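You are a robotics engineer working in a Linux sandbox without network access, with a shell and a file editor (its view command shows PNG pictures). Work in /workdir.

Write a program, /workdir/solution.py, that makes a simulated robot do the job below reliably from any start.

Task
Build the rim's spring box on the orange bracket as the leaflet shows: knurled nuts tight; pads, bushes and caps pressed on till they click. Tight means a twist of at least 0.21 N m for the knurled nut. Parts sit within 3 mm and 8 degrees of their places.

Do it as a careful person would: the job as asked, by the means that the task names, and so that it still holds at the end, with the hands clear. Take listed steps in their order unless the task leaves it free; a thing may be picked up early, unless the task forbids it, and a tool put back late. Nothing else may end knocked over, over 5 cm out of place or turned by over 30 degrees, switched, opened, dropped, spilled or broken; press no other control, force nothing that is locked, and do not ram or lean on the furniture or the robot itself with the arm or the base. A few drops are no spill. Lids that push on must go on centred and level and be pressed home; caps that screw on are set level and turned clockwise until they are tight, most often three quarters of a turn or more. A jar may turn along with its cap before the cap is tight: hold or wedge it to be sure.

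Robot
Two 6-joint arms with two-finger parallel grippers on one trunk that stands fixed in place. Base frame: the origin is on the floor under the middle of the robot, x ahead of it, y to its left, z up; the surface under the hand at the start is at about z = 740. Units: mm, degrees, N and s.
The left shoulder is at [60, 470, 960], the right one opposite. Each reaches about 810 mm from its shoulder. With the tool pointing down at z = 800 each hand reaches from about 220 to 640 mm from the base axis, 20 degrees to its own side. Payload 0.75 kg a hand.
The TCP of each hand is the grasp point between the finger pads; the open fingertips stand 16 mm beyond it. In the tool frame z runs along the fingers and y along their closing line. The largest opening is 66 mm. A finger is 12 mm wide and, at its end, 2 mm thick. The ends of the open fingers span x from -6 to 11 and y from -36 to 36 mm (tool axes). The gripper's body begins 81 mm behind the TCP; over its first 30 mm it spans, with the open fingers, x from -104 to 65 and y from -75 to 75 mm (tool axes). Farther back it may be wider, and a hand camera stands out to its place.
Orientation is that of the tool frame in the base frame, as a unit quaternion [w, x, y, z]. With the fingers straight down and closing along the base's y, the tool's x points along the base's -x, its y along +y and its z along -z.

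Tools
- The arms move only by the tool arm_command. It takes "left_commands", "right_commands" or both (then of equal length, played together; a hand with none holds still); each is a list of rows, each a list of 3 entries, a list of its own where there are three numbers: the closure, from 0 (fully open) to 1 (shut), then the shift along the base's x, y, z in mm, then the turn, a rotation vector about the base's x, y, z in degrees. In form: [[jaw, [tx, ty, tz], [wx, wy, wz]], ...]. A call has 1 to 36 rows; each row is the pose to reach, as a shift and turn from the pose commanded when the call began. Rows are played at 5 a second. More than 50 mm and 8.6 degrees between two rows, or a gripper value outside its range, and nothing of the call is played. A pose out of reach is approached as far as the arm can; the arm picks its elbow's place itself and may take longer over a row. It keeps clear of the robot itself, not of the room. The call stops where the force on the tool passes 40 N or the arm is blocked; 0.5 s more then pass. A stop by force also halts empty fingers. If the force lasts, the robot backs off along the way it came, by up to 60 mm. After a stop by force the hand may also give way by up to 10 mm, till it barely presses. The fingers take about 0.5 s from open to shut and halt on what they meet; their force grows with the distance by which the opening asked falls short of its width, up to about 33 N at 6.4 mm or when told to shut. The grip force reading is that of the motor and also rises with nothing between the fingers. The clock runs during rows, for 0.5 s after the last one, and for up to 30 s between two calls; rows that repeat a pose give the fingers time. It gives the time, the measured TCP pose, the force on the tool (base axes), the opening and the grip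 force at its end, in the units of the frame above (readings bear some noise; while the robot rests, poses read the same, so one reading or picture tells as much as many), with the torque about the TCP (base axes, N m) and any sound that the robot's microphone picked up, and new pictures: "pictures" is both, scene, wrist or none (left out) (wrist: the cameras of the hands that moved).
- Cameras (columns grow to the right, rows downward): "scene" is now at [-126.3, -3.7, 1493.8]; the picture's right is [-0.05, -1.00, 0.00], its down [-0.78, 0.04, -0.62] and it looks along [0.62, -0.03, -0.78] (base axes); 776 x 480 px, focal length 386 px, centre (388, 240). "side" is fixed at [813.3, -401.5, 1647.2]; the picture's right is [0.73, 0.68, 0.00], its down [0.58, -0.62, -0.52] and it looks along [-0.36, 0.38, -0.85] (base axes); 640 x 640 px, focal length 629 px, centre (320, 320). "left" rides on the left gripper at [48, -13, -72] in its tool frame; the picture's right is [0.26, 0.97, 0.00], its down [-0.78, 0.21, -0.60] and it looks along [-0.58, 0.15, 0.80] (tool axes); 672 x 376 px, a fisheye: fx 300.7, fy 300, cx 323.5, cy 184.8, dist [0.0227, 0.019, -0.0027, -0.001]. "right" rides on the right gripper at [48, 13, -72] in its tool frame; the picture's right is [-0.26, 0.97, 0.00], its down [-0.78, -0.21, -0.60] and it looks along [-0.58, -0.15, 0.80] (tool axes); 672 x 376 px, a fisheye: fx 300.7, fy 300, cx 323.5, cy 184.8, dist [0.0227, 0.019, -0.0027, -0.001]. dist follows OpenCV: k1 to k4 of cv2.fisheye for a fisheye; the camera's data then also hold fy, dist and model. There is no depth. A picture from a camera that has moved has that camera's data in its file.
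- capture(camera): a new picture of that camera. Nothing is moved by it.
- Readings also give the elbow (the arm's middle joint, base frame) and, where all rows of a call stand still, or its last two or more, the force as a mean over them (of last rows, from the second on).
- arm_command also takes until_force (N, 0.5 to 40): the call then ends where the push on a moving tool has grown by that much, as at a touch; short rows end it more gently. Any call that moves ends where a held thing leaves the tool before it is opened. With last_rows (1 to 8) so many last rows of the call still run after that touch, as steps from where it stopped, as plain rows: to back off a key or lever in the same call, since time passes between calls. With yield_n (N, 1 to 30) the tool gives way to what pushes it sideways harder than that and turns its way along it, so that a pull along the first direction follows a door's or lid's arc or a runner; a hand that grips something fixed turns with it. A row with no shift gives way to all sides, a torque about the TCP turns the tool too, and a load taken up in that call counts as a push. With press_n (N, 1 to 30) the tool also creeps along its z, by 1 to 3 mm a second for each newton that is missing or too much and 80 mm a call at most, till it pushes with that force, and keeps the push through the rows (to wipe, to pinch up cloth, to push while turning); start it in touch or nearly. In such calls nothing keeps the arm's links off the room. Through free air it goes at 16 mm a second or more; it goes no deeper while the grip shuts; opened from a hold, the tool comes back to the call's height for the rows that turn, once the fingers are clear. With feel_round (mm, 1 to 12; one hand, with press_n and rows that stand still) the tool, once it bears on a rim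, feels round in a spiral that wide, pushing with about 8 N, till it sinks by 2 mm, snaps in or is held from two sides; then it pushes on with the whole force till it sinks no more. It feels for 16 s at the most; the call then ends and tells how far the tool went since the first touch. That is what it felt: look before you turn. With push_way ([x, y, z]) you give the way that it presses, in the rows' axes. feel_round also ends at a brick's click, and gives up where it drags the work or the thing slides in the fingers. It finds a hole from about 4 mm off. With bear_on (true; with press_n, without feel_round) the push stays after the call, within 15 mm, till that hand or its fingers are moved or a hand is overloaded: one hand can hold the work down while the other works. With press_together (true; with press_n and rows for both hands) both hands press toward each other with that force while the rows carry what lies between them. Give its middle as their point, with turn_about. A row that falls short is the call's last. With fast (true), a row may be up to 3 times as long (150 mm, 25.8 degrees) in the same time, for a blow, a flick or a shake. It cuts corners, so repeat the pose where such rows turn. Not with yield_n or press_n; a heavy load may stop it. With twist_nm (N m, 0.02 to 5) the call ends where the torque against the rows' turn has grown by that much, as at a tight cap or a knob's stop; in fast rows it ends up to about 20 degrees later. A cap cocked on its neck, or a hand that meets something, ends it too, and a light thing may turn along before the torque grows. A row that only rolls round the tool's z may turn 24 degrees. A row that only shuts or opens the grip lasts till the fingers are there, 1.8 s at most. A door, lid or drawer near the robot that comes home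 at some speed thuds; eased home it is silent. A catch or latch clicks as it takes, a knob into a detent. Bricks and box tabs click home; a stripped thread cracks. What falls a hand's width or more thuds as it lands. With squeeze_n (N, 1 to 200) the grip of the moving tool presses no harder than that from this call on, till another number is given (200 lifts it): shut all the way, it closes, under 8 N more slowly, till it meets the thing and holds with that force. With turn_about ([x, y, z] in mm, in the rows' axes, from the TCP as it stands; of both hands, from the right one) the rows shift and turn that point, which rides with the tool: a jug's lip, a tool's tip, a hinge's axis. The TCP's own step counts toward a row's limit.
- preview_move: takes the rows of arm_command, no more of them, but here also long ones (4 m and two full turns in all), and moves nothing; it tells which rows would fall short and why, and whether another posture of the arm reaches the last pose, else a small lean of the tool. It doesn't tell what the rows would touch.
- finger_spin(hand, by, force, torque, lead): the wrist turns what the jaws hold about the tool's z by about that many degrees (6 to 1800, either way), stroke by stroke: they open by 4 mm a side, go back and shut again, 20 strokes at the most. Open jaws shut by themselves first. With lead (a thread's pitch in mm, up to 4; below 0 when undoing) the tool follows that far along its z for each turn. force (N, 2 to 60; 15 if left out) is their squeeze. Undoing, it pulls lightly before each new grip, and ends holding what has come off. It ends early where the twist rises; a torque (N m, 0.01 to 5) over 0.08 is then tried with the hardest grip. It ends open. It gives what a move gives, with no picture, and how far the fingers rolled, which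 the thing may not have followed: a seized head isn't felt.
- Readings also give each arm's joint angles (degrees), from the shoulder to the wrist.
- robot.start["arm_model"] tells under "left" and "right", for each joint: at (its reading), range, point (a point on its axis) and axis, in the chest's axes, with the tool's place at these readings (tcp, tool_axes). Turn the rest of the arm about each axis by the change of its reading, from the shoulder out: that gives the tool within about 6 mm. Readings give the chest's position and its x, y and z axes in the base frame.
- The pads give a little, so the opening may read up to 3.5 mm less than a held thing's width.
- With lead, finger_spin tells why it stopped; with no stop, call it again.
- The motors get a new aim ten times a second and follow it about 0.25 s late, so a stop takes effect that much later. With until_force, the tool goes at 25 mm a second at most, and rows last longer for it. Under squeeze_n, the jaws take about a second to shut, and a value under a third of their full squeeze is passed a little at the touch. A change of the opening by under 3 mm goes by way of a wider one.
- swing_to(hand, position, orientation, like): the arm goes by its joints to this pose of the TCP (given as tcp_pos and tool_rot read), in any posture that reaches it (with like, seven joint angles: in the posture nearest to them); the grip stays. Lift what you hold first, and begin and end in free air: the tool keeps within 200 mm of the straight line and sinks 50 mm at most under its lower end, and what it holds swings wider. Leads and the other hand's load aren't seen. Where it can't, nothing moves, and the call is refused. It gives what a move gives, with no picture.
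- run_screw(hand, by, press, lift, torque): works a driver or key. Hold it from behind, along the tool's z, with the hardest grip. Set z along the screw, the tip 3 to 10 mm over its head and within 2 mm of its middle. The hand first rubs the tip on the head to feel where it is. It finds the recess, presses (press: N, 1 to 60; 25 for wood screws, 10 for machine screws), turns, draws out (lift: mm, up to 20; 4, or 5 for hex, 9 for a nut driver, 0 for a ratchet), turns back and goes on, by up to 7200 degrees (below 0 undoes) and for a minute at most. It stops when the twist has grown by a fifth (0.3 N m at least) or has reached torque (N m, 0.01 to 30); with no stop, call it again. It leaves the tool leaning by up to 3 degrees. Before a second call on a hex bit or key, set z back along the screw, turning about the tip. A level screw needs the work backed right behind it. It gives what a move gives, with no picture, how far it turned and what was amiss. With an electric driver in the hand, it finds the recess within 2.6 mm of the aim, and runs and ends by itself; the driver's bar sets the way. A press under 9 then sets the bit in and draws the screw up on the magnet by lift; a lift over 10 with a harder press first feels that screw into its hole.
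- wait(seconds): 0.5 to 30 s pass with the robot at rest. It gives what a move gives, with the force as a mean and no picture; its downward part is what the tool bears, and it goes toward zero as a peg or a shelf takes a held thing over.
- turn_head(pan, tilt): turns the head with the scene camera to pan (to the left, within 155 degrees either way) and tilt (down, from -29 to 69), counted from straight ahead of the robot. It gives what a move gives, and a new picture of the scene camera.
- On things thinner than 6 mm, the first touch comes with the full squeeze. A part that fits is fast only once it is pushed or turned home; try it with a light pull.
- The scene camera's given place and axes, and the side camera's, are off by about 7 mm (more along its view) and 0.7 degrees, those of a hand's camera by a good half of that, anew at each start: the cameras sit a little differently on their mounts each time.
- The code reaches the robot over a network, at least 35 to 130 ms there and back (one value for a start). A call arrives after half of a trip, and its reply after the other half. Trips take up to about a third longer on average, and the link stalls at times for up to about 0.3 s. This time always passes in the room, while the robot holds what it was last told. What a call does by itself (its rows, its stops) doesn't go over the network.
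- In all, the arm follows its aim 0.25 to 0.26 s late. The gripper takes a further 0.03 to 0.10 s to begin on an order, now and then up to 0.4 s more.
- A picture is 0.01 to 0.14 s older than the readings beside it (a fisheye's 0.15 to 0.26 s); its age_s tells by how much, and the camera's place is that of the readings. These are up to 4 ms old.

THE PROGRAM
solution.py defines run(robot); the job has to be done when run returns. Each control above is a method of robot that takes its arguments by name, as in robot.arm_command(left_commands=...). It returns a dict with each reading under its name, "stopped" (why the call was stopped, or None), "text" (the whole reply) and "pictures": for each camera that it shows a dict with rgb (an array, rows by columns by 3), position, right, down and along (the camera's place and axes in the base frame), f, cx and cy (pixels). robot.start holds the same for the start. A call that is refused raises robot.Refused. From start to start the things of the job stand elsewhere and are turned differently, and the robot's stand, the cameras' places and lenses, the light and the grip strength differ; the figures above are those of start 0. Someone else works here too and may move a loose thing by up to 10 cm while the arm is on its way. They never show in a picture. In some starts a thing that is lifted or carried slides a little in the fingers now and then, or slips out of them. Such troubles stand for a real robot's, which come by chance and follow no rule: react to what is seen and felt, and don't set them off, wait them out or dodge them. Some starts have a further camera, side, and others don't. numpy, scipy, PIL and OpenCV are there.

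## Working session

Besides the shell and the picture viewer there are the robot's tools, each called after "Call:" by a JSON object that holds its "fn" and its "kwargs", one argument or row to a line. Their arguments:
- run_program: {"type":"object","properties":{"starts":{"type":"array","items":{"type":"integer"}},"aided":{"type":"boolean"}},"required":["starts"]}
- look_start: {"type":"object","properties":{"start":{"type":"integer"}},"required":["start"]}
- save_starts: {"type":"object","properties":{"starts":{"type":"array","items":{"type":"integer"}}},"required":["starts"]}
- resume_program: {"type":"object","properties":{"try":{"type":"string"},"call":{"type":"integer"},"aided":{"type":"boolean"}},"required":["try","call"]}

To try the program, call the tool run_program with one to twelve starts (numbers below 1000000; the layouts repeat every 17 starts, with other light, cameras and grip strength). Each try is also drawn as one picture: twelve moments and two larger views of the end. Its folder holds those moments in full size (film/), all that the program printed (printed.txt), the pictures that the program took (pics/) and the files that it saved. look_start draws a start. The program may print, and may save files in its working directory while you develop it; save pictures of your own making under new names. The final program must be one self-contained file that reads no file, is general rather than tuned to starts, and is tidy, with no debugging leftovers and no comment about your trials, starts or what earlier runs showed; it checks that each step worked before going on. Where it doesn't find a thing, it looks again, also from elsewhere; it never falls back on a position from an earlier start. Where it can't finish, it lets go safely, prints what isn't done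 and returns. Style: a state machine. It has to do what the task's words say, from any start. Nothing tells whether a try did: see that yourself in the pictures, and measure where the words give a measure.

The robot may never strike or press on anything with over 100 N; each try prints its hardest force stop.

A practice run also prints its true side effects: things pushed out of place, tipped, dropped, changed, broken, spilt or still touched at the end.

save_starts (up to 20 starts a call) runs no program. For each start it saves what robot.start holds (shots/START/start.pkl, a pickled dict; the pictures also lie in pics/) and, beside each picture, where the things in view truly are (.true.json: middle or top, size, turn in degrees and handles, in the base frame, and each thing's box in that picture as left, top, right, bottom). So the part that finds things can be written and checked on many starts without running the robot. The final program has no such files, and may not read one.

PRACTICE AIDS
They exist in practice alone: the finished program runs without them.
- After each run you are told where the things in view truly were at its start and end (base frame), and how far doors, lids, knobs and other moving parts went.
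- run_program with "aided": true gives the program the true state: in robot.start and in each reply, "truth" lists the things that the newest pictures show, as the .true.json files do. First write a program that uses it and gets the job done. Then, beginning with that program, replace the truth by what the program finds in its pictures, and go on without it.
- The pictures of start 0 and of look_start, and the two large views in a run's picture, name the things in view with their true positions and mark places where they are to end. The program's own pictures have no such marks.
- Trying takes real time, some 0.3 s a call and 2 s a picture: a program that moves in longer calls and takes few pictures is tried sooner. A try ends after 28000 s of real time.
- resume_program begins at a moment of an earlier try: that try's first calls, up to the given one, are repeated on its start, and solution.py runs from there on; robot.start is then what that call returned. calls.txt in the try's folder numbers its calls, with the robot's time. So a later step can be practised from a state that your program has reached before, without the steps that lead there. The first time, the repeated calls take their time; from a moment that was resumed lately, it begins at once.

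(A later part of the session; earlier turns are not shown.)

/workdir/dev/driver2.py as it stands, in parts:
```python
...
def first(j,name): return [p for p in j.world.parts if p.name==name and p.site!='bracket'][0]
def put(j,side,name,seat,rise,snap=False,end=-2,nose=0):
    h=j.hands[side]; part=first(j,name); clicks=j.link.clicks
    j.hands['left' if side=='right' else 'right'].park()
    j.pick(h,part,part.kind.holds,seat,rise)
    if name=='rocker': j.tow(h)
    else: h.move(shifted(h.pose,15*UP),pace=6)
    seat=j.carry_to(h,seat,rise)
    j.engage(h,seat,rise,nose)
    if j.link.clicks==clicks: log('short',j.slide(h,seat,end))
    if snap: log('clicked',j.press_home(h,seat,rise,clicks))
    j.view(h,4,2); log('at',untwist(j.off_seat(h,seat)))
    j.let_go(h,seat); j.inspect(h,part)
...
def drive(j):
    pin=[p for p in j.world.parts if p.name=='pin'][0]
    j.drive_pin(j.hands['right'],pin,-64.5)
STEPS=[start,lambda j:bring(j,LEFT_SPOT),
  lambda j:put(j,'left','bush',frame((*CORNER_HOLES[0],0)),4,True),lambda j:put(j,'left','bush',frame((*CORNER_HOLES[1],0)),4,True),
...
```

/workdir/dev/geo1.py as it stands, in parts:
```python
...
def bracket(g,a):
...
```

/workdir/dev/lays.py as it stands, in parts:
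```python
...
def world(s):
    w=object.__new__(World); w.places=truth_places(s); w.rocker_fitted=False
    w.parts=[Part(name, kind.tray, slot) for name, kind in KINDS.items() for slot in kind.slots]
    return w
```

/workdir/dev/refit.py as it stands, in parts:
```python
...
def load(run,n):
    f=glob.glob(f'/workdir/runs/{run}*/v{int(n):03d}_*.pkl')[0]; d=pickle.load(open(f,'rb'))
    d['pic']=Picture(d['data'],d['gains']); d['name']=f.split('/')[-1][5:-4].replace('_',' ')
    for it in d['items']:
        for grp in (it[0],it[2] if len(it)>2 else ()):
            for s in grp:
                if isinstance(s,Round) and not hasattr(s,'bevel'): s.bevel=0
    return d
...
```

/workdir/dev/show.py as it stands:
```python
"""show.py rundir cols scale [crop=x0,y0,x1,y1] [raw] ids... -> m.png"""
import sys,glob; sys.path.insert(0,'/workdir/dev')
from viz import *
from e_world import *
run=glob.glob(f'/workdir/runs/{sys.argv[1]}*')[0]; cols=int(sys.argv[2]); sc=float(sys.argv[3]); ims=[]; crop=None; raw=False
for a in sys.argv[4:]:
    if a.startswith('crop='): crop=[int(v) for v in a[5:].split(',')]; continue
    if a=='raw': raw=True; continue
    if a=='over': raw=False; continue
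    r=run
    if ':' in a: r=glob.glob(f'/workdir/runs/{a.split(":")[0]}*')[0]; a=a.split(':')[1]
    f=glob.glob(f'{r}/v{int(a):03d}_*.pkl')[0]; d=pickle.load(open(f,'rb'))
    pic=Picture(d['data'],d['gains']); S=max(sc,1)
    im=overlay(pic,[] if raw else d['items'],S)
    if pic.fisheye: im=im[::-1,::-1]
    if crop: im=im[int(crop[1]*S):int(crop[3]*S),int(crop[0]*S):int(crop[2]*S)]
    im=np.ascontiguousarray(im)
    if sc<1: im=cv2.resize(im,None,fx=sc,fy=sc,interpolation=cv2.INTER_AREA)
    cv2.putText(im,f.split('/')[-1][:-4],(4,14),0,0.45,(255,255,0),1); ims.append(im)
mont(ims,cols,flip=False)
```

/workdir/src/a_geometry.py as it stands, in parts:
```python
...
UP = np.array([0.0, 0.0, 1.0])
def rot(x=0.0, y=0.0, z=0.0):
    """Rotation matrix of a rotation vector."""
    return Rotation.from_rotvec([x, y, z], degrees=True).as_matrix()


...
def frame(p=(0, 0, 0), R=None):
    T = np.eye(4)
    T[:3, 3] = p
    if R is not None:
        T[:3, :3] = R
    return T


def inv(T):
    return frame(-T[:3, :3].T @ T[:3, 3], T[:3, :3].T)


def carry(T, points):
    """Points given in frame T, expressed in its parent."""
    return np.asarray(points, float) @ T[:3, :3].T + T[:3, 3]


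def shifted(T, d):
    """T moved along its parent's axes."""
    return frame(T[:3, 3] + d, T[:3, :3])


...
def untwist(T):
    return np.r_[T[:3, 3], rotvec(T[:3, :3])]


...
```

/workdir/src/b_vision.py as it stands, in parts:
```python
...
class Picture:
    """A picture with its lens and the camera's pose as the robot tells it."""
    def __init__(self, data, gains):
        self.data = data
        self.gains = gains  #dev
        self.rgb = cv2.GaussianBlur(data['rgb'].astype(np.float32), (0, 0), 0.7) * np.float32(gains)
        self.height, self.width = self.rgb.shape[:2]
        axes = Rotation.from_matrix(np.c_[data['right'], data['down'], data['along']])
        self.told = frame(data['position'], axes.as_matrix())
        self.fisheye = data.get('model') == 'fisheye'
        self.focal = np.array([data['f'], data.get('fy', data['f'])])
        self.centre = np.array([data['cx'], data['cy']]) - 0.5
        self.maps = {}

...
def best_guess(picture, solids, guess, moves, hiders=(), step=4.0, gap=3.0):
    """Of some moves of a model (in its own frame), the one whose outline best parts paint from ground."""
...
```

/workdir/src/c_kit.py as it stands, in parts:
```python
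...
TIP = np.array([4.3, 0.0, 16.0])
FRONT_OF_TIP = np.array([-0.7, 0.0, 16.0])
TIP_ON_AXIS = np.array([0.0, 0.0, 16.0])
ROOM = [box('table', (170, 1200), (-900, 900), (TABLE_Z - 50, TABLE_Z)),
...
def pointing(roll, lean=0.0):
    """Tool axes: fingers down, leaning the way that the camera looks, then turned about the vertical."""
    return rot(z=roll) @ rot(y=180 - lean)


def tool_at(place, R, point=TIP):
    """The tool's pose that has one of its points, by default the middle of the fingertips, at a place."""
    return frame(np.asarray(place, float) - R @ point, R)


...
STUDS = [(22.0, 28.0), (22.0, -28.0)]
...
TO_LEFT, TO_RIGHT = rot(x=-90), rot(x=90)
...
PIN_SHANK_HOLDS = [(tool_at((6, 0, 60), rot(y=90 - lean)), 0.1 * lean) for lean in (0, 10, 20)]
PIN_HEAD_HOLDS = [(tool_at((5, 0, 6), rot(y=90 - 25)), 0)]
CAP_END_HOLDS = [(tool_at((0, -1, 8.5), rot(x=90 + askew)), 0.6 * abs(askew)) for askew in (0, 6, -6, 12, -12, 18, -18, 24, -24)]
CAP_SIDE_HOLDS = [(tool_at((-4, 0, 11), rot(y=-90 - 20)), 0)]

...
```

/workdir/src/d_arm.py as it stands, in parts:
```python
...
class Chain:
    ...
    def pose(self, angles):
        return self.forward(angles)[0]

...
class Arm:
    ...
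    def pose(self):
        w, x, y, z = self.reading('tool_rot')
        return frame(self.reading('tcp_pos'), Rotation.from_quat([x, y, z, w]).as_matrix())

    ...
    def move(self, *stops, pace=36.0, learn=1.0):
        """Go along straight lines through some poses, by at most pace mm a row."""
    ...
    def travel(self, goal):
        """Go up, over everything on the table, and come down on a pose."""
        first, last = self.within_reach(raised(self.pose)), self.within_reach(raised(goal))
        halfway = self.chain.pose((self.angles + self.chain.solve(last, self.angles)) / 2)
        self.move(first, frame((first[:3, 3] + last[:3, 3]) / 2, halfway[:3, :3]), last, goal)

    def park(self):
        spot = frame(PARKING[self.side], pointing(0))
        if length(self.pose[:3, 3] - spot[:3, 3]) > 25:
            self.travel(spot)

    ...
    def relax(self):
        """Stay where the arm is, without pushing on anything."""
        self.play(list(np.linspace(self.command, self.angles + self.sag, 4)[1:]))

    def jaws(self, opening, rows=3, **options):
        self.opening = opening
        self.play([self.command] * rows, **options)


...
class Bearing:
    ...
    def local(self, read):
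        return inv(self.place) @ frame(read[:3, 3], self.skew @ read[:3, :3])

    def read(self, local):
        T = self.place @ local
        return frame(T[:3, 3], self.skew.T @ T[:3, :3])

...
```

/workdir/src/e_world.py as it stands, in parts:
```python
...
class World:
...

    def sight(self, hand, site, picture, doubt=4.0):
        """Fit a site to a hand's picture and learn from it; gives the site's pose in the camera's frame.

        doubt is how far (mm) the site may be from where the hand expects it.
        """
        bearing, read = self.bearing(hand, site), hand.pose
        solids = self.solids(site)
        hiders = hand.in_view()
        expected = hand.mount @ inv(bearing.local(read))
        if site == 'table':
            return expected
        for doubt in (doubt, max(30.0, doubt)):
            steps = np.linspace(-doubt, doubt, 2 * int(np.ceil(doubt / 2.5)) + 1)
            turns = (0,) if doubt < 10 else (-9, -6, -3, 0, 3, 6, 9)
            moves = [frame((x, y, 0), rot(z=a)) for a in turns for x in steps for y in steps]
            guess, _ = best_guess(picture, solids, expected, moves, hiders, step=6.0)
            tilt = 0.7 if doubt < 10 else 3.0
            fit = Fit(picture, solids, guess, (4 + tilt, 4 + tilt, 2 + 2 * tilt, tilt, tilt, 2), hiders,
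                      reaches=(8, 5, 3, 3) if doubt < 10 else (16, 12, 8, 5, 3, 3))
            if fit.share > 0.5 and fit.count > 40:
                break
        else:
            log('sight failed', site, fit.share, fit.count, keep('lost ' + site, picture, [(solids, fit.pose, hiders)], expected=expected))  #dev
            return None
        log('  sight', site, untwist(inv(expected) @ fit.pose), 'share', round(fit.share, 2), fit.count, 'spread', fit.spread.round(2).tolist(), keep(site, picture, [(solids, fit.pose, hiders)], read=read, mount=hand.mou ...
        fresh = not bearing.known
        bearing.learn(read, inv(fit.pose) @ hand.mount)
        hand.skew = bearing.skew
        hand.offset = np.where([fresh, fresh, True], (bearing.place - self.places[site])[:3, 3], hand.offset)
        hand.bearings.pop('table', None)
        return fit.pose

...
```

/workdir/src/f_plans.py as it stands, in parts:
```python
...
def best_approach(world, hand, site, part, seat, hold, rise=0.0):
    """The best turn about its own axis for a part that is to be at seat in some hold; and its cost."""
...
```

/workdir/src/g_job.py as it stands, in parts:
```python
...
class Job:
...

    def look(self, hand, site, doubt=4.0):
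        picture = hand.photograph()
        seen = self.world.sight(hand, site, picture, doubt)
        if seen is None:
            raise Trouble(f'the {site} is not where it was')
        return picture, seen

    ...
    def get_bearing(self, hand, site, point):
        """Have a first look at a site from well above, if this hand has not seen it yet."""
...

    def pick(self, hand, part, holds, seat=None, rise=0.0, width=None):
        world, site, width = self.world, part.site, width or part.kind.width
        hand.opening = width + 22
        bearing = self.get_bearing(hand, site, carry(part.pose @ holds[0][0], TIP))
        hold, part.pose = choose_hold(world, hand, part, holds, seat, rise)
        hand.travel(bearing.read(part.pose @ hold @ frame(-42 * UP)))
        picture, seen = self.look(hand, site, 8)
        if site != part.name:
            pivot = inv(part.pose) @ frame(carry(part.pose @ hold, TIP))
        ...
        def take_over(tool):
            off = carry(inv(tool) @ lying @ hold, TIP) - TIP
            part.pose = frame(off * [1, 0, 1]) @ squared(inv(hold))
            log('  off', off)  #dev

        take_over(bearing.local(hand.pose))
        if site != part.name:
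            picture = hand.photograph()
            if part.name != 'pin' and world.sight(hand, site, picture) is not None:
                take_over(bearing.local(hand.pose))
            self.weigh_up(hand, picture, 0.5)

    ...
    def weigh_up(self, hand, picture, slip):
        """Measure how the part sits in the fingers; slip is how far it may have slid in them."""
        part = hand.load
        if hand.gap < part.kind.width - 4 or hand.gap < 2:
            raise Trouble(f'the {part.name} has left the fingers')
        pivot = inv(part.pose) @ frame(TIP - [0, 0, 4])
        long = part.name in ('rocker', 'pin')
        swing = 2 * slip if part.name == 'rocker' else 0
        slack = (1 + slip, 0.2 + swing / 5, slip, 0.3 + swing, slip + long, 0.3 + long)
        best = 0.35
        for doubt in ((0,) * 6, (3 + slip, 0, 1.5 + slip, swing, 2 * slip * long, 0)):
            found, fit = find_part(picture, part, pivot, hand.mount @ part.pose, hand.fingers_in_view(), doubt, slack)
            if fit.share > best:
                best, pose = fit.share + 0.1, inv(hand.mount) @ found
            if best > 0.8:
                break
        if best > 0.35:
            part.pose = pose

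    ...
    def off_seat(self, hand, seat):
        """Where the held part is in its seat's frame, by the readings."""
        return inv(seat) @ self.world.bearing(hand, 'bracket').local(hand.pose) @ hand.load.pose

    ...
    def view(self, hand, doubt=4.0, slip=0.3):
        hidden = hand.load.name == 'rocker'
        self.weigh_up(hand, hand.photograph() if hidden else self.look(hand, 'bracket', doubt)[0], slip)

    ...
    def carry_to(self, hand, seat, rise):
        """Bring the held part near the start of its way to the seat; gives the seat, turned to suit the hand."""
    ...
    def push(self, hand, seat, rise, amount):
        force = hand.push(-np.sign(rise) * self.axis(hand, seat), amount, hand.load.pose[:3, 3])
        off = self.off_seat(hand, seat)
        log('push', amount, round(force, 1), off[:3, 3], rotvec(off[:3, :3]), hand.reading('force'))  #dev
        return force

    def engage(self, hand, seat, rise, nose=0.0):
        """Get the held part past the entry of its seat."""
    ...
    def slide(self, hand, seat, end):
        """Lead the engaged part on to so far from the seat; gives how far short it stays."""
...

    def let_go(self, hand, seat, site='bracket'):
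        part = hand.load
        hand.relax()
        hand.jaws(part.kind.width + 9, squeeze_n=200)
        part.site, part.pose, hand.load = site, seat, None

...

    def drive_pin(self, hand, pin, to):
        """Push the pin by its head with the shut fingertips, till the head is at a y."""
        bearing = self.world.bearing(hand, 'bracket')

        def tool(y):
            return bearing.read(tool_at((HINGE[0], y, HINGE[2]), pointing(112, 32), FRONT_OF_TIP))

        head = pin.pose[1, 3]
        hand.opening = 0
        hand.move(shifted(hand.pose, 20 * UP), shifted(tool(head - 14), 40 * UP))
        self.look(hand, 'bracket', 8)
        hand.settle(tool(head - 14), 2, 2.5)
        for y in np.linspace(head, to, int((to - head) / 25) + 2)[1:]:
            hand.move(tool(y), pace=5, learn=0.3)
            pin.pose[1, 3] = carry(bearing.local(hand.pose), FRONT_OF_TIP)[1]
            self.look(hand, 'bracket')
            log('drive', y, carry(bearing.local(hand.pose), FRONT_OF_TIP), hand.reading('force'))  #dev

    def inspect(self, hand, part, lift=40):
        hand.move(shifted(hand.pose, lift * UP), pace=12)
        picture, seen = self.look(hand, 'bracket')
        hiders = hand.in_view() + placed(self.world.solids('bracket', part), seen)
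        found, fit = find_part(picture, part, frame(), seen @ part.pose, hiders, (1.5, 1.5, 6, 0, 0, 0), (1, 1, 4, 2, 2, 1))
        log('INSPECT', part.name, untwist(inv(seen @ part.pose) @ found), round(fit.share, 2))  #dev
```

View /workdir/m.png

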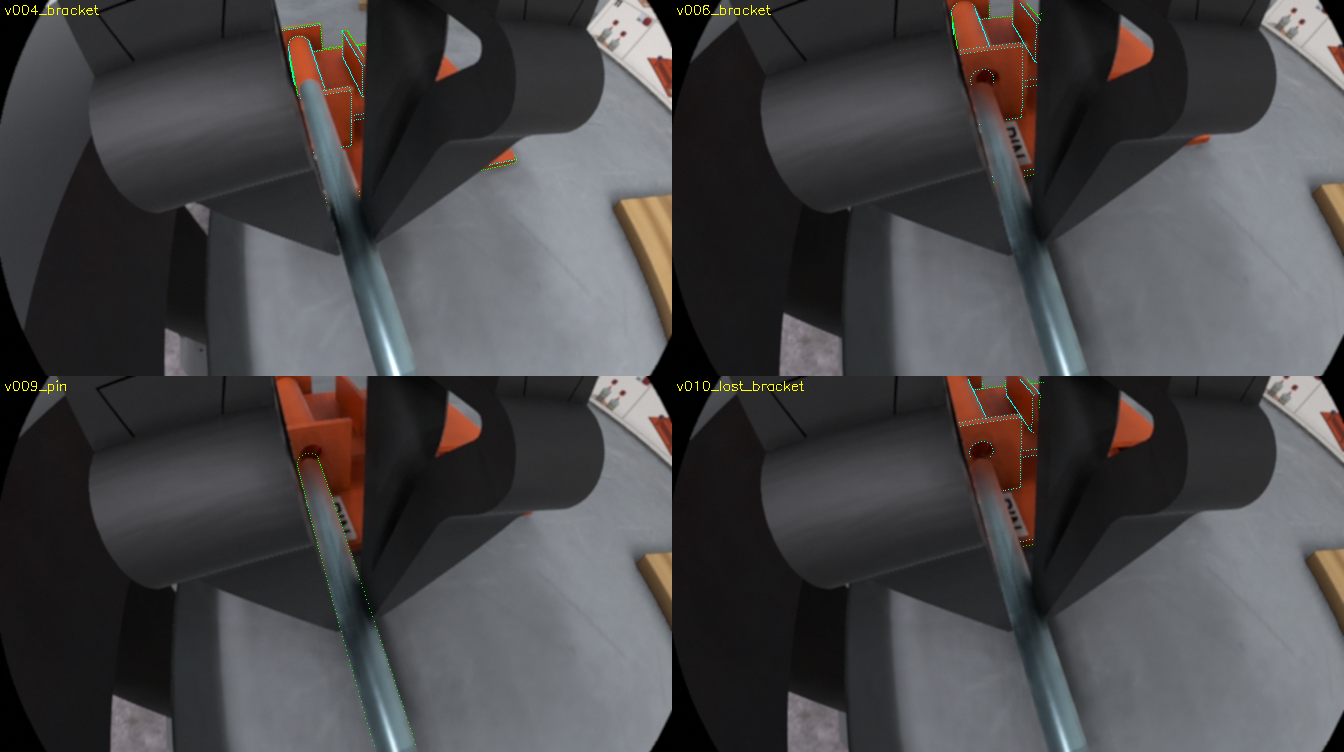

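```bash
cd /workdir; python3 - <<'E'
p='src/e_world.py'; s=open(p).read()
a=s.index("        for doubt in (doubt, max(30.0, doubt)):"); b=s.index("        else:\n            log('sight failed'")
s=s[:a]+'''        for doubt in sorted({doubt, max(doubt, 8.0), max(doubt, 30.0)}):
            steps = np.linspace(-doubt, doubt, 2 * int(np.ceil(doubt / 2.5)) + 1)
            turns = (0,) if doubt < 10 else (-9, -6, -3, 0, 3, 6, 9)
            moves = [frame((x, y, 0), rot(z=a)) for a in turns for x in steps for y in steps]
            start = expected if doubt < 5 else best_guess(picture, solids, expected, moves, hiders, step=6.0)[0]
            fit = Fit(picture, solids, expected, doubt * np.array([0.5, 0.5, 0.3, 0.1, 0.1, 0.2]), hiders,
                      reaches=(8, 5, 3, 3) if doubt < 10 else (16, 12, 8, 5, 3, 3), start=start)
            if fit.share > (0.65 if doubt < 5 else 0.5) and fit.count > min(5 * doubt, 50):
                break
'''+s[b:]
s=s.replace("def sight(self, hand, site, picture, doubt=4.0)","def sight(self, hand, site, picture, doubt=3.0)")
open(p,'w').write(s)
p='src/g_job.py'; s=open(p).read()
s=s.replace("doubt=4.0","doubt=3.0")
s=s.replace("0.3 + swing, slip + long, 0.3 + long)","0.3 + swing, slip * (0.6 if part.name == 'pin' else 1), 0.3 + 0.5 * long)")
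s=s.replace("""    def pick(self, hand""","""    def rehearse(self, hand, tool):
        \"\"\"Look at the bracket with the open hand from a pose in which a load will hide much of it.\"\"\"
        bearing = self.get_bearing(hand, 'bracket', HINGE)
        hand.opening = FULL_OPENING
        hand.travel(bearing.read(tool))
        self.look(hand, 'bracket', 8)

    def pick(self, hand""")
open(p,'w').write(s)
p='dev/driver2.py'; s=open(p).read()
s=s.replace("""    j.pick(h,part,part.kind.holds,seat,rise)
""","""    if name=='pin': j.rehearse(h,tool_at((-50,-135,45),pointing(90,10)))
    j.pick(h,part,part.kind.holds,seat,rise)
""")
open(p,'w').write(s)
E
cp dev/driver2.py solution.py
```

```text
(no output)
```

Call:
{"fn": "resume_program", "kwargs": {
  "try": "027_start0",
  "call": 297
}}

```text
start 0: the program ran to its end; ended at 550 s after 37 calls; force stops 0; side effects: sb pin is still touched; picture: runs/029_start0/film.png
truly, at the start (base frame, mm): rim bracket middle [587.0, 13.0, 794.0], turned -82.0 degrees; rocker plate middle [647.0, 245.0, 754.0], turned -95.0 degrees; hinge pin middle [671.0, -267.0, 770.0], turned 0.0 degrees; spring cup middle [471.0, 290.0, 757.0], turned -117.0 degrees; coil spring middle [574.0, -196.0, 774.0], turned -99.0 degrees; spring keeper middle [559.0, -295.0, 758.0], turned -99.0 degrees; keeper washer middle [521.0, -188.0, 761.0], turned -99.0 degrees; spring cup middle [448.0, 245.0, 757.0], turned -117.0 degrees; coil spring middle [566.0, -245.0, 774.0], turned -29.0 degrees; spring keeper middle [551.0, -344.0, 758.0], turned -99.0 degrees; keeper washer middle [514.0, -238.0, 761.0], turned -99.0 degrees; pin cap middle [670.0, -147.0, 770.0], turned 0.0 degrees; bump pad middle [447.0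, 358.0, 760.0], turned -117.0 degrees; mounting bush middle [402.0, 269.0, 759.0], turned -117.0 degrees; knurled nut middle [507.0, -287.0, 758.0], turned -99.0 degrees; thread cap middle [463.0, -230.0, 759.0], turned -99.0 degrees
truly, at the end (base frame, mm): rim bracket middle [304.0, -4.0, 794.0], turned -87.0 degrees; rocker plate middle [309.0, -5.0, 775.0], turned -88.0 degrees; hinge pin middle [254.0, -5.0, 771.0], turned 3.0 degrees; spring cup middle [471.0, 289.0, 757.0], turned -117.0 degrees; coil spring middle [574.0, -196.0, 774.0], turned -99.0 degrees; spring keeper middle [559.0, -295.0, 758.0], turned -99.0 degrees; keeper washer middle [521.0, -188.0, 761.0], turned -99.0 degrees; spring cup middle [448.0, 245.0, 757.0], turned -117.0 degrees; coil spring middle [566.0, -245.0, 774.0], turned -29.0 degrees; spring keeper middle [551.0, -344.0, 758.0], turned -99.0 degrees; keeper washer middle [514.0, -238.0, 761.0], turned -99.0 degrees; pin cap middle [431.0, 2.0, 749.0], turned 32.0 degrees; bump pad middle [364.0, -31.0, 753.0], turned 96.0 degrees; mounting bush middle [353.0, -76.0, 748.0], turned -128.0 degrees; knurled nut middle [507.0, -287.0, 758.0], turned -99.0 degrees; thread cap middle [463.0, -230.0, 759.0], turned -99.0 degrees
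```

```bash
cd /workdir; W=200 ./L 029 "." "survey|play|settle" | head -120
```

```text
297 ==== STEP 9
299 sight bracket [8.4 -1.5 2.2 -0.2 -1.5 -0.1] share 0.88 347 v001_bracket
301 sight bracket [5.5 -2. 1.8 -0.3 -0.2 -0.8] share 0.94 410 v002_bracket
301 hold pin tool [-18.8 -18.8 88.6] [9, 16, 25]
303 sight rack [1.5 1.9 -0.6 0.5 -0.3 0.3] share 0.82 259 v003_rack
303 part pin [0. 0.1 -0. -0.3 -0. -0.2] share 0.97 240 v004_pin
306 gap 9.2 32.6
306 off [-0.7 0.5 0.2]
307 part pin [-1.3 -0.2 -0.6 -0. -0.1 0.2] share 0.77 198 v005_pin
308 place [-0.1 0.1 90.2] 1
310 sight bracket [-1.6 1.2 -0.6 0.1 -0.2 -0.3] share 0.89 77 v006_bracket
310 part pin [1.7 0.1 0.3 0. 0. 0.1] share 0.83 212 v007_pin
312 sight bracket [0.6 -0. 0.3 -0. 0. 0.2] share 0.86 44 v008_bracket
312 part pin [0. 0.1 -0. 0. -0. -0.2] share 0.91 232 v009_pin
312 line up 1.6 8.2 [-0.1 -0.6 -0.3]
315 sight bracket [-0. -0.4 0.1 -0. 0. 0.1] share 0.68 36 v010_bracket
315 part pin [0. 0. -0. 0. -0. -0.] share 0.83 211 v011_pin
315 line up 0.8 9.6 [0.5 0.2 -1.]
316 feed -47.5 [0. 1.7 -47.1] [0.2 0.2 -0.1] [-2.9, -4.1, 0.5]
317 feed -31.4 [-0.1 1.7 -31.1] [0.2 0.2 0.2] [-1.7, -3.8, 1.2]
318 feed -15.7 [0.7 1.9 -16.7] [0.2 0.4 -0.2] [-2.2, -4.3, 0.9]
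319 feed 0.0 [0.6 2.2 -0.4] [0.4 0.2 -0.3] [-1.5, -5.4, 0.7]
319 short 0.38566836326550913
320 sight bracket [-1.3 -0.4 -0.5 0.1 0.3 0.1] share 0.94 206 v012_bracket
320 part pin [-0. 0.1 0.2 0. -0.1 -0.1] share 0.6 154 v013_pin
320 part pin [-0. 0.1 0.2 0. -0.1 -0.1] share 0.6 154 v014_pin
320 at [0.2 1.3 0.2 0.4 0.3 -0.6]
324 sight bracket [-0.9 0.8 -0.3 0.1 -0.1 -0.1] share 0.81 281 v015_bracket
324 part pin [0.1 1.5 0.3 0.8 -0.4 -0.] share 0.95 121 v016_pin
324 INSPECT pin [0.1 1.5 0.3 0.8 -0.4 -0.] 0.95
324 CKPT 10 call 324
324 ==== STEP 10
326 sight bracket [7.9 -2.3 1.3 -0.5 -0.6 -0.6] share 0.84 273 v017_bracket
330 sight bracket [0. -0.9 -0.5 -0. 0. 0.3] share 0.87 242 v018_bracket
330 drive -113.16666666666667 [-45.6 -111.3 31.9] [-2.1, -2.9, 1.8]
332 sight bracket [-0.4 0.7 -0.6 -0.1 0.1 0.1] share 0.92 278 v019_bracket
332 drive -88.83333333333334 [-47.8 -88.5 32.1] [-3.7, -4.0, 1.8]
334 sight bracket [-0.1 -0.1 0.2 -0. 0. -0.1] share 0.89 272 v020_bracket
334 drive -64.5 [-48. -66.9 29.2] [-3.4, -5.7, 2.7]
334 CKPT 11 call 334
```

```bash
cd /workdir
python3 - <<'E'
p='src/c_kit.py'; s=open(p).read()
s=s.replace("rot(y=-90 - 20)), 0)]","rot(y=-90 - 28)), 0)]")
s=s.replace("PIN_HEAD_HOLDS = [(tool_at((5, 0, 6), rot(y=90 - 25)), 0)]\n","")
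open(p,'w').write(s)
p='dev/driver2.py'; s=open(p).read()
s=s.replace("STEPS=[start","""def cap(j):
    h=j.hands['left']; r=j.hands['right']; part=first(j,'pin cap'); clicks=j.link.clicks
    seat=frame((-50,57,31),TO_LEFT); rise=14
    j.rehearse(h,tool_at((-50,90,45),pointing(-90,28)))
    j.pick(h,part,CAP_SIDE_HOLDS,seat,rise,width=18)
    h.move(shifted(h.pose,15*UP),pace=6)
    seat=j.carry_to(h,seat,rise)
    j.engage(h,seat,rise)
    way=j.world.bearing(r,'bracket').place[:3,1]
    for k in range(8):
        if j.link.clicks>clicks: break
        f=j.push(h,seat,rise,3)
        if j.link.clicks>clicks: break
        g=r.push(way,2,FRONT_OF_TIP); log('back',g,carry(j.world.bearing(r,'bracket').local(r.pose),FRONT_OF_TIP))
        if min(f,g)>25: break
    log('clicked',j.link.clicks-clicks)
    j.view(h,4,2); log('at',untwist(j.off_seat(h,seat)))
    r.relax(); j.let_go(h,seat); j.inspect(h,part)
    r.move(r.pose@frame(-30*UP)); r.park()
STEPS=[start""")
s=s.replace("drive,\n  ]","""drive,cap,
  lambda j:put(j,'left','cup',frame((*STUDS[0],24)),84),lambda j:put(j,'left','cup',frame((*STUDS[1],24)),84),
  ]""").replace("STOP=11","STOP=14")
import re
s=re.sub("RESUME=.*","RESUME=('029_start0',11,11)",s,1)
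open(p,'w').write(s)
E
cp dev/driver2.py solution.py
```

```text
<stdin>:30: DeprecationWarning: 'count' is passed as positional argument
```

Call:
{"fn": "resume_program", "kwargs": {
  "try": "029_start0",
  "call": 334
}}

```text
start 0: the program ran to its end; ended at 713 s after 92 calls; force stops 0; side effects: none; picture: runs/030_start0/film.png
truly, at the start (base frame, mm): rim bracket middle [587.0, 13.0, 794.0], turned -82.0 degrees; rocker plate middle [647.0, 245.0, 754.0], turned -95.0 degrees; hinge pin middle [671.0, -267.0, 770.0], turned 0.0 degrees; spring cup middle [471.0, 290.0, 757.0], turned -117.0 degrees; coil spring middle [574.0, -196.0, 774.0], turned -99.0 degrees; spring keeper middle [559.0, -295.0, 758.0], turned -99.0 degrees; keeper washer middle [521.0, -188.0, 761.0], turned -99.0 degrees; spring cup middle [448.0, 245.0, 757.0], turned -117.0 degrees; coil spring middle [566.0, -245.0, 774.0], turned -29.0 degrees; spring keeper middle [551.0, -344.0, 758.0], turned -99.0 degrees; keeper washer middle [514.0, -238.0, 761.0], turned -99.0 degrees; pin cap middle [670.0, -147.0, 770.0], turned 0.0 degrees; bump pad middle [447.0, 358.0, 760.0], turned -117.0 degrees; mounting bush middle [402.0, 269.0, 759.0], turned -117.0 degrees; knurled nut middle [507.0, -287.0, 758.0], turned -99.0 degrees; thread cap middle [463.0, -230.0, 759.0], turned -99.0 degrees
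truly, at the end (base frame, mm): rim bracket middle [303.0, -3.0, 794.0], turned -88.0 degrees; rocker plate middle [308.0, -3.0, 775.0], turned -88.0 degrees; hinge pin middle [253.0, -5.0, 771.0], turned 2.0 degrees; spring cup middle [327.0, -29.0, 770.0], turned -142.0 degrees; coil spring middle [574.0, -196.0, 774.0], turned -99.0 degrees; spring keeper middle [559.0, -295.0, 758.0], turned -99.0 degrees; keeper washer middle [521.0, -188.0, 761.0], turned -99.0 degrees; spring cup middle [324.0, 27.0, 770.0], turned 176.0 degrees; coil spring middle [566.0, -245.0, 774.0], turned -29.0 degrees; spring keeper middle [551.0, -344.0, 758.0], turned -99.0 degrees; keeper washer middle [514.0, -238.0, 761.0], turned -99.0 degrees; pin cap middle [251.0, 61.0, 771.0], turned 2.0 degrees; bump pad middle [362.0, -30.0, 753.0], turned 96.0 degrees; mounting bush middle [351.0, -75.0, 748.0], turned -128.0 degrees; knurled nut middle [507.0, -287.0, 758.0], turned -99.0 degrees; thread cap middle [463.0, -230.0, 759.0], turned -99.0 degrees
```

```bash
cd /workdir; W=200 ./L 030 "." "survey|play|settle" | head -150
```

```text
334 ==== STEP 11
336 sight bracket [9.2 0.9 0. 0.6 -0.5 1.8] share 0.86 451 v001_bracket
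336 hold pin cap tool [-19.3 -22.6 -54.5] [21]
338 part pin cap [5.6 2.2 -1.6 0. 0. -0.5] share 0.99 89 v002_pin_cap
342 gap 16.8 32.9
342 off [2.5 1. 1.]
343 off [2.5 1. 1.]
343 part pin cap [-1.3 0.1 -0.3 -0. -0. -0.] share 0.91 67 v003_pin_cap
344 place [-26.4 -17.2 -86.5] 8
346 sight bracket [-1.4 -0.1 1.4 0.3 0.4 -0.7] share 0.87 297 v004_bracket
346 part pin cap [0.7 -0. -1.2 -0. -0. -0.] share 0.99 75 v005_pin_cap
349 sight bracket [0.4 0.4 -0. 0. -0. 0.4] share 0.82 239 v006_bracket
349 part pin cap [-0.2 -0. 0. -0. 0. -0.] share 0.93 71 v007_pin_cap
349 line up 1.6 11.0 [-0.6 0.7 0.3]
352 sight bracket [0.1 0.1 -0.3 0. 0. -0.1] share 0.85 247 v008_bracket
352 part pin cap [-0. -0. 0.1 -0. 0. -0.] share 0.93 71 v009_pin_cap
352 line up 0.6 5.6 [-0.1 -0.7 -0.]
353 feed 9.5 [0.3 0.5 9.5] [0.2 -0.1 0.2] [-4.1, 3.3, 2.5]
354 push 3 3.3 [0.4 -0.2 7.9] [-0.2 0.2 0.1] [-1.6, 3.2, 1.1]
355 back 4.806842199812105 [-45.7 -66.7 28.]
356 push 3 3.9 [1.1 -0.4 5.8] [-0.2 -0.2 -0.1] [-2.4, 3.8, -0.2]
357 back 5.2186688443356175 [-45.3 -65.3 28.9]
358 push 3 4.8 [1.4 -0.3 5.2] [-0. -0.2 -0.1] [-2.9, 4.6, -2.4]
359 back 6.161185488985931 [-45.2 -65.2 28.9]
360 push 3 6.7 [1.7 -0.2 3.7] [-0.1 -0.4 -0.1] [-4.9, 6.4, -4.4]
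361 back 6.987840501021177 [-44.6 -64.1 29.5]
362 push 3 6.8 [1.9 0.9 2.5] [-0.2 -0.6 -0.1] [-2.0, 6.7, -7.3]
363 back 10.61413186058206 [-44.1 -63.3 30.4]
364 push 3 9.7 [1.8 1.3 2.3] [-0.2 -0.6 -0.] [-3.6, 9.5, -5.9]
365 back 0.12096699906021514 [-43.3 -55.9 34.1]
366 push 3 6.8 [2.4 -3.3 -1.3] [-0.5 -0.8 0.2] [-4.0, 6.6, -9.5]
367 back 2.7197953907692436 [-43.7 -55.3 34.6]
368 push 3 9.1 [2.7 -2.9 -2.] [-0.4 -0.8 -0.] [-4.8, 8.8, -9.7]
369 back 5.0577813668972045 [-43.3 -54.3 35.6]
369 clicked 0
370 sight bracket [-1.9 0.5 1. 0.3 -0.1 -0.] share 0.81 238 v010_bracket
370 part pin cap [0.5 -0. 0. 0. 0.2 0.] share 0.95 72 v011_pin_cap
370 at [1.9 0.7 -1.9 -0.4 -0.9 -0.1]
375 sight bracket [-1.3 -1. -1. -0.2 0.2 -0.8] share 0.86 322 v012_bracket
375 part pin cap [-0.4 0.2 -0.2 0.9 0.9 -0.] share 0.97 85 v013_pin_cap
375 INSPECT pin cap [-0.4 0.2 -0.2 0.9 0.9 -0.] 0.97
378 CKPT 12 call 378
378 ==== STEP 12
378 hold cup tool [0. 0. -36.] [5, 9, 15]
380 sight left tray [-2.9 -5.2 0.5 -0.4 0.3 -0.6] share 0.95 299 v014_left_tray
380 part cup [0. -0. 0.1 -0. -0. -0.] share 0.84 142 v015_cup
384 gap 31.2 33.0
384 off [-1.4 0.6 -0.9]
385 sight left tray [0.1 1.1 -0. 0.1 0.1 0.2] share 0.95 189 v016_left_tray
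385 off [-0.9 1.6 -0.8]
385 part cup [0.1 -0. -0.2 -0. -0. 0.] share 0.86 120 v017_cup
386 place [0.1 0. -132.] 6
388 sight bracket [-7.4 -1.3 -1.8 -0.5 0.3 -0.9] share 0.66 324 v018_bracket
388 part cup [-1.1 0.2 3.5 -0. 1.3 -0.] share 0.59 82 v019_cup
388 part cup [-1.1 0.2 3.5 -0. 1.3 -0.] share 0.59 82 v020_cup
390 sight bracket [0.2 -0.3 0.6 -0.1 0.1 0.1] share 0.69 326 v021_bracket
390 part cup [0. 0.1 0. -0. 0. -0.] share 0.64 89 v022_cup
390 part cup [0. 0.1 0. -0. 0. -0.] share 0.64 89 v023_cup
390 line up 1.1 8.2 [0.2 0.2 -0.2]
392 sight bracket [-0.3 1. 0. 0. 0. 0.1] share 0.7 341 v024_bracket
392 part cup [0. 0.1 0. -0. 0. -0.] share 0.64 90 v025_cup
392 part cup [0. 0.1 0. -0. 0. -0.] share 0.64 89 v026_cup
392 line up 0.6 8.4 [0.5 -0.1 -0.4]
393 dip [0.3 -0.3 80.3] [0.7, -0.5, 2.4]
394 feed 59.7 [0.1 0.6 60.5] [0.2 -0. -0.1] [1.3, -2.8, 2.6]
395 feed 39.2 [-0.3 0.8 39.9] [0.3 -0.2 -0.3] [2.0, -3.0, 3.1]
396 feed 18.6 [-0.4 0.8 19.8] [0.6 -0.1 -0.3] [1.7, -3.9, 3.3]
397 feed -2.0 [0.1 0.9 -0.6] [0.2 -0.2 -0.1] [-1.1, 2.9, 2.4]
397 short 1.4007500966102704
398 sight bracket [1.9 -0.4 -0.2 -0.3 -0. 0.5] share 0.91 232 v027_bracket
398 part cup [0.7 0.1 -0.8 -0. 0.3 -0.] share 0.48 68 v028_cup
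398 part cup [0.7 0.1 -0.8 -0. 0.3 -0.] share 0.48 67 v029_cup
398 at [0.4 -0.2 0.6 0. 0.4 -0.7]
402 sight bracket [-0.5 0. 0.5 -0.2 0.2 -0.3] share 0.76 355 v030_bracket
402 part cup [0.8 0.5 -3.5 0.2 0.4 -0.] share 0.75 85 v031_cup
402 INSPECT cup [0.8 0.5 -3.5 0.2 0.4 -0.] 0.75
402 CKPT 13 call 402
402 ==== STEP 13
402 hold cup tool [0. 0. 0.] [5, 6, 17]
404 sight left tray [1.7 -1.6 -0.4 -0.2 -0.2 -0.2] share 0.94 220 v032_left_tray
404 part cup [0. 0. 0.1 0. -0. -0.] share 0.88 150 v033_cup
409 gap 31.5 33.4
409 off [-0.2 0.1 -1.]
410 sight left tray [-0. 0.8 0.1 0.1 -0.1 0.2] share 0.98 88 v034_left_tray
410 off [-0.1 0.9 -1.1]
410 part cup [-0.3 -0.1 -0.7 -0. -0.2 0.] share 0.77 107 v035_cup
411 place [0.1 0.2 -54.] 10
413 sight bracket [-1.7 1.2 0.4 0.4 0.4 -0.9] share 0.78 351 v036_bracket
413 part cup [0.4 0. -0.6 0. -0.4 0.] share 0.91 125 v037_cup
416 sight bracket [0.1 0.2 0.3 0.1 -0.1 -0.1] share 0.67 305 v038_bracket
416 part cup [0. -0. -0. 0. -0. 0.] share 0.85 117 v039_cup
416 line up 0.6 7.3 [-0.2 0.1 0.2]
417 dip [-0.7 0.5 80.7] [-3.3, 5.2, 1.2]
418 feed 60.0 [-0.6 0.7 58.8] [0.2 0.4 0.1] [-0.2, 0.4, 2.4]
419 feed 39.4 [-0.7 0.8 39.1] [0.2 0.3 0.2] [-0.4, 1.3, 1.8]
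420 feed 18.7 [-0.3 0.5 17.9] [0.2 0.3 0.2] [0.1, -2.2, 2.4]
421 feed -2.0 [-0.2 0.8 0.2] [0.2 0.1 0.1] [-2.4, 4.6, 8.7]
421 short 2.2349705502008668
422 sight bracket [-0.3 -0. -0.1 -0.1 -0.1 0.6] share 0.72 260 v040_bracket
422 part cup [0.1 -0. -0.2 0. 0.1 0.] share 0.53 74 v041_cup
422 part cup [0.1 -0. -0.2 0. 0.1 0.] share 0.53 74 v042_cup
422 at [-0.1 0.7 0.4 0.2 0.3 -0.6]
426 sight bracket [-0.1 0. 0. 0. 0. -0.1] share 0.73 401 v043_bracket
426 part cup [-0.1 0.4 1. -0.1 0.1 0.] share 0.73 114 v044_cup
426 INSPECT cup [-0.1 0.4 1. -0.1 0.1 0.] 0.73
426 CKPT 14 call 426
```

```bash
cd /workdir; python3 dev/show.py 030 3 2 crop=200,120,480,340 17 19 22 31 37 44
```

```text
(no output)
```

View /workdir/m.png

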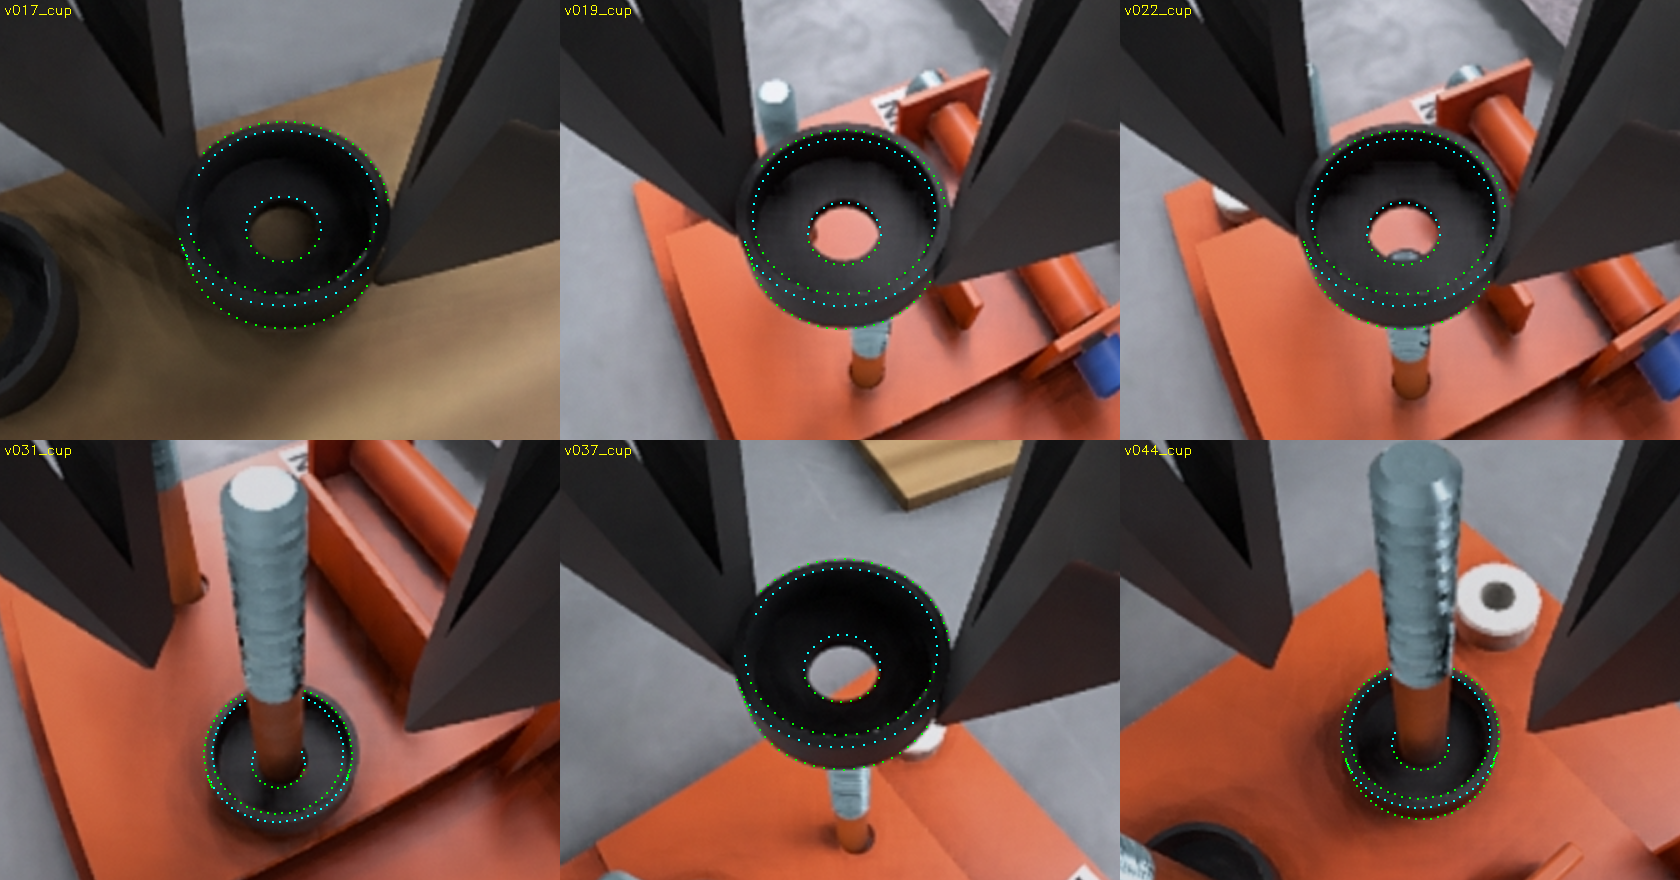

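```bash
cd /workdir; python3 - <<'E'
import sys,glob,pickle; sys.path.insert(0,'dev'); sys.path.insert(0,'src')
from e_world import *
fs=sorted(glob.glob('runs/0[123]*/v*.pkl'))[::14]
for f in fs:
    d=pickle.load(open(f,'rb')); pic=Picture(d['data'],d['gains'])
    if not pic.fisheye: continue
    px=pic.rgb[::3,::3].reshape(-1,3); v=px.mean(1); n=np.ptp(px,axis=1)<0.15*v
    print(f[5:8],f.split('/')[-1][:-4],np.percentile(v,[25,50,75,90]).round(),np.percentile(v[n],[25,50,75,90]).round(),end=' | ')
    if fs.index(f)%2: print()
E
```

```text
010 v001_cal [ 39. 102. 125. 156.] [ 39. 104. 129. 157.] | 010 v015_bracket [ 27.  58.  95. 112.] [ 26.  60. 104. 151.] | 
010 v029_bracket [ 34.  63.  97. 118.] [ 36.  59. 101. 126.] | 011 v008_bracket [ 31.  67.  94. 114.] [ 31.  73. 103. 153.] | 
011 v022_bracket [ 27.  66. 102. 133.] [ 28.  76. 107. 173.] | 011 v036_bracket [ 30.  81. 130. 152.] [ 30.  86. 130. 150.] | 
011 v050_bracket [ 26.  74. 111. 135.] [ 26.  82. 113. 136.] | 012 v007_bush [ 36.  66. 105. 121.] [ 34.  56. 113. 122.] | 
012 v021_bush [ 37.  84. 140. 166.] [ 37. 102. 152. 179.] | 015 v002_cal [ 41. 124. 151. 194.] [ 36. 121. 140. 168.] | 
015 v016_bracket [ 33.  70. 112. 131.] [ 32.  74. 121. 173.] | 015 v030_bracket [ 35.  64. 100. 120.] [ 36.  63. 107. 127.] | 
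015 v044_bracket [ 35.  64.  92. 110.] [ 37.  62. 105. 113.] | 015 v058_bracket [ 26.  64. 104. 124.] [ 29.  80. 113. 132.] | 
015 v072_bracket [ 27.  75. 107. 121.] [ 28.  85. 112. 127.] | 015 v086_bracket [ 25.  67. 114. 128.] [ 25.  80. 118. 129.] | 
015 v100_pad [ 26.  73. 100. 111.] [ 25.  67.  98. 111.] | 015 v114_bracket [ 30.  58.  88. 106.] [ 32.  56.  93. 112.] | 
017 v007_bush [ 40.  73. 116. 130.] [ 38.  63. 121. 131.] | 017 v021_bracket [ 35.  83. 134. 158.] [ 36. 104. 143. 170.] | 
017 v035_pad [ 32.  70. 117. 135.] [ 30.  49. 114. 137.] | 017 v049_bracket [ 31.  68. 143. 167.] [ 30.  57. 150. 172.] | 
017 v063_bracket [ 42.  83. 118. 136.] [ 43.  83. 121. 143.] | 021 v004_lost_bracket [ 27.  70.  98. 128.] [ 27.  81. 114. 143.] | 
022 v014_rocker [ 30.  70. 105. 136.] [ 30.  81. 124. 144.] | 026 v003_pin_cap [ 26.  78. 136. 178.] [ 25.  89. 160. 186.] | 
027 v011_pin [ 38.  75. 122. 160.] [ 37.  85. 127. 162.] | 029 v003_rack [ 57. 108. 172. 225.] [ 56. 122. 179. 228.] | 
029 v017_bracket [ 29.  53. 121. 145.] [ 30.  49. 125. 147.] | 030 v011_pin_cap [ 25.  36.  93. 143.] [ 25.  39. 116. 152.] | 
030 v025_cup [ 38.  62. 153. 172.] [ 36.  55. 156. 175.] | 030 v039_cup [ 36.  89. 130. 152.] [ 35.  79. 133. 156.] | 
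```

```bash
cd /workdir; python3 - <<'E'
p='src/b_vision.py'; s=open(p).read()
s=s.replace("""        self.height, self.width""","""        self.rgb *= np.clip(120 / max(np.percentile(self.rgb[::4, ::4].mean(2), 75), 1), 0.65, 1.4)
        self.height, self.width""")
open(p,'w').write(s)
p='src/c_kit.py'; s=open(p).read()
s=s.replace("CAP_END_HOLDS =","PIN_HEAD_HOLDS = [(tool_at((5, 0, 3.5), rot(y=90 - 32)), 0)]\nCAP_END_HOLDS =")
s=s.replace("FRONT_OF_TIP = np.array([-0.7, 0.0, 16.0])\n","")
open(p,'w').write(s)
p='src/g_job.py'; s=open(p).read()
a=s.index("    def drive_pin("); b=s.index("    def inspect(")
s=s[:a]+s[b:]
s=s.replace("if part.name != 'pin' and world.sight(hand, site, picture) is not None:","if (site, part.name) != ('rack', 'pin') and world.sight(hand, site, picture) is not None:")
open(p,'w').write(s)
p='dev/driver2.py'; s=open(p).read()
s=s.replace("""    j.drive_pin(j.hands['right'],pin,-64.5)
""","""    h=j.hands['right']; seat=frame((-50,-64.5,31.3),TO_LEFT)
    j.pick(h,pin,PIN_HEAD_HOLDS,seat,-1,width=18)
    seat,_=best_approach(j.world,h,'bracket',pin,seat,inv(pin.pose))
    log('short',j.slide(h,seat,-8)); j.view(h)
    log('short',j.slide(h,seat,0)); j.view(h); log('at',untwist(j.off_seat(h,seat)))
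""")
s=s.replace("""g=r.push(way,2,FRONT_OF_TIP); log('back',g,carry(j.world.bearing(r,'bracket').local(r.pose),FRONT_OF_TIP))""","""g=r.push(way,3); log('back',g,j.off_seat(r,frame((-50,-64.5,31.3)))[:3,3])""")
s=s.replace("for k in range(8):","for k in range(12):")
s=s.replace("""    r.relax(); j.let_go(h,seat); j.inspect(h,part)
    r.move(r.pose@frame(-30*UP)); r.park()""","""    r.relax(); j.let_go(h,seat); j.inspect(h,part); h.park()
    pin=r.load; j.let_go(r,frame((-50,-64.5,31.3),TO_LEFT),width=18); j.inspect(r,pin)""")
s=s.replace("""84),
  ]""","""84),
  *[lambda j,n=n,z=z,k=k:put(j,'right',n,frame((*STUDS[k],z)),108-z) for n,z in (('spring',27),('keeper',65),('washer',78.5)) for k in (0,1)],
  ]""").replace("STOP=14","STOP=20")
import re
s=re.sub("RESUME=.*","RESUME=('029_start0',10,10)",s,count=1)
open(p,'w').write(s)
p='src/g_job.py'; s=open(p).read()
s=s.replace("def let_go(self, hand, seat, site='bracket'):","def let_go(self, hand, seat, site='bracket', width=0):").replace("hand.jaws(part.kind.width + 9,","hand.jaws((width or part.kind.width) + 9,")
open(p,'w').write(s)
E
cp dev/driver2.py solution.py
```

```text
(no output)
```

Call:
{"fn": "resume_program", "kwargs": {
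  "try": "029_start0",
  "call": 324
}}

```text
start 0: the program ran to its end; ended at 984 s after 247 calls; force stops 0; side effects: none; picture: runs/031_start0/film.png
truly, at the start (base frame, mm): rim bracket middle [587.0, 13.0, 794.0], turned -82.0 degrees; rocker plate middle [647.0, 245.0, 754.0], turned -95.0 degrees; hinge pin middle [671.0, -267.0, 770.0], turned 0.0 degrees; spring cup middle [471.0, 290.0, 757.0], turned -117.0 degrees; coil spring middle [574.0, -196.0, 774.0], turned -99.0 degrees; spring keeper middle [559.0, -295.0, 758.0], turned -99.0 degrees; keeper washer middle [521.0, -188.0, 761.0], turned -99.0 degrees; spring cup middle [448.0, 245.0, 757.0], turned -117.0 degrees; coil spring middle [566.0, -245.0, 774.0], turned -29.0 degrees; spring keeper middle [551.0, -344.0, 758.0], turned -99.0 degrees; keeper washer middle [514.0, -238.0, 761.0], turned -99.0 degrees; pin cap middle [670.0, -147.0, 770.0], turned 0.0 degrees; bump pad middle [447.0, 358.0, 760.0], turned -117.0 degrees; mounting bush middle [402.0, 269.0, 759.0], turned -117.0 degrees; knurled nut middle [507.0, -287.0, 758.0], turned -99.0 degrees; thread cap middle [463.0, -230.0, 759.0], turned -99.0 degrees
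truly, at the end (base frame, mm): rim bracket middle [309.0, 5.0, 794.0], turned -90.0 degrees; rocker plate middle [314.0, 6.0, 775.0], turned -90.0 degrees; hinge pin middle [259.0, 7.0, 771.0], turned 0.0 degrees; spring cup middle [331.0, -24.0, 770.0], turned -143.0 degrees; coil spring middle [330.0, 34.0, 796.0], turned -75.0 degrees; spring keeper middle [330.0, 33.0, 825.0], turned -60.0 degrees; keeper washer middle [331.0, 34.0, 833.0], turned -73.0 degrees; spring cup middle [330.0, 33.0, 770.0], turned -18.0 degrees; coil spring middle [331.0, -22.0, 796.0], turned 8.0 degrees; spring keeper middle [330.0, -22.0, 826.0], turned -49.0 degrees; keeper washer middle [331.0, -23.0, 833.0], turned -76.0 degrees; pin cap middle [259.0, 71.0, 771.0], turned 0.0 degrees; mounting bush middle [354.0, -68.0, 748.0], turned -130.0 degrees; knurled nut middle [500.0, -285.0, 758.0], turned -104.0 degrees; thread cap middle [462.0, -224.0, 759.0], turned -103.0 degrees; mounting bush middle [353.0, 80.0, 749.0], turned 2.0 degrees
```

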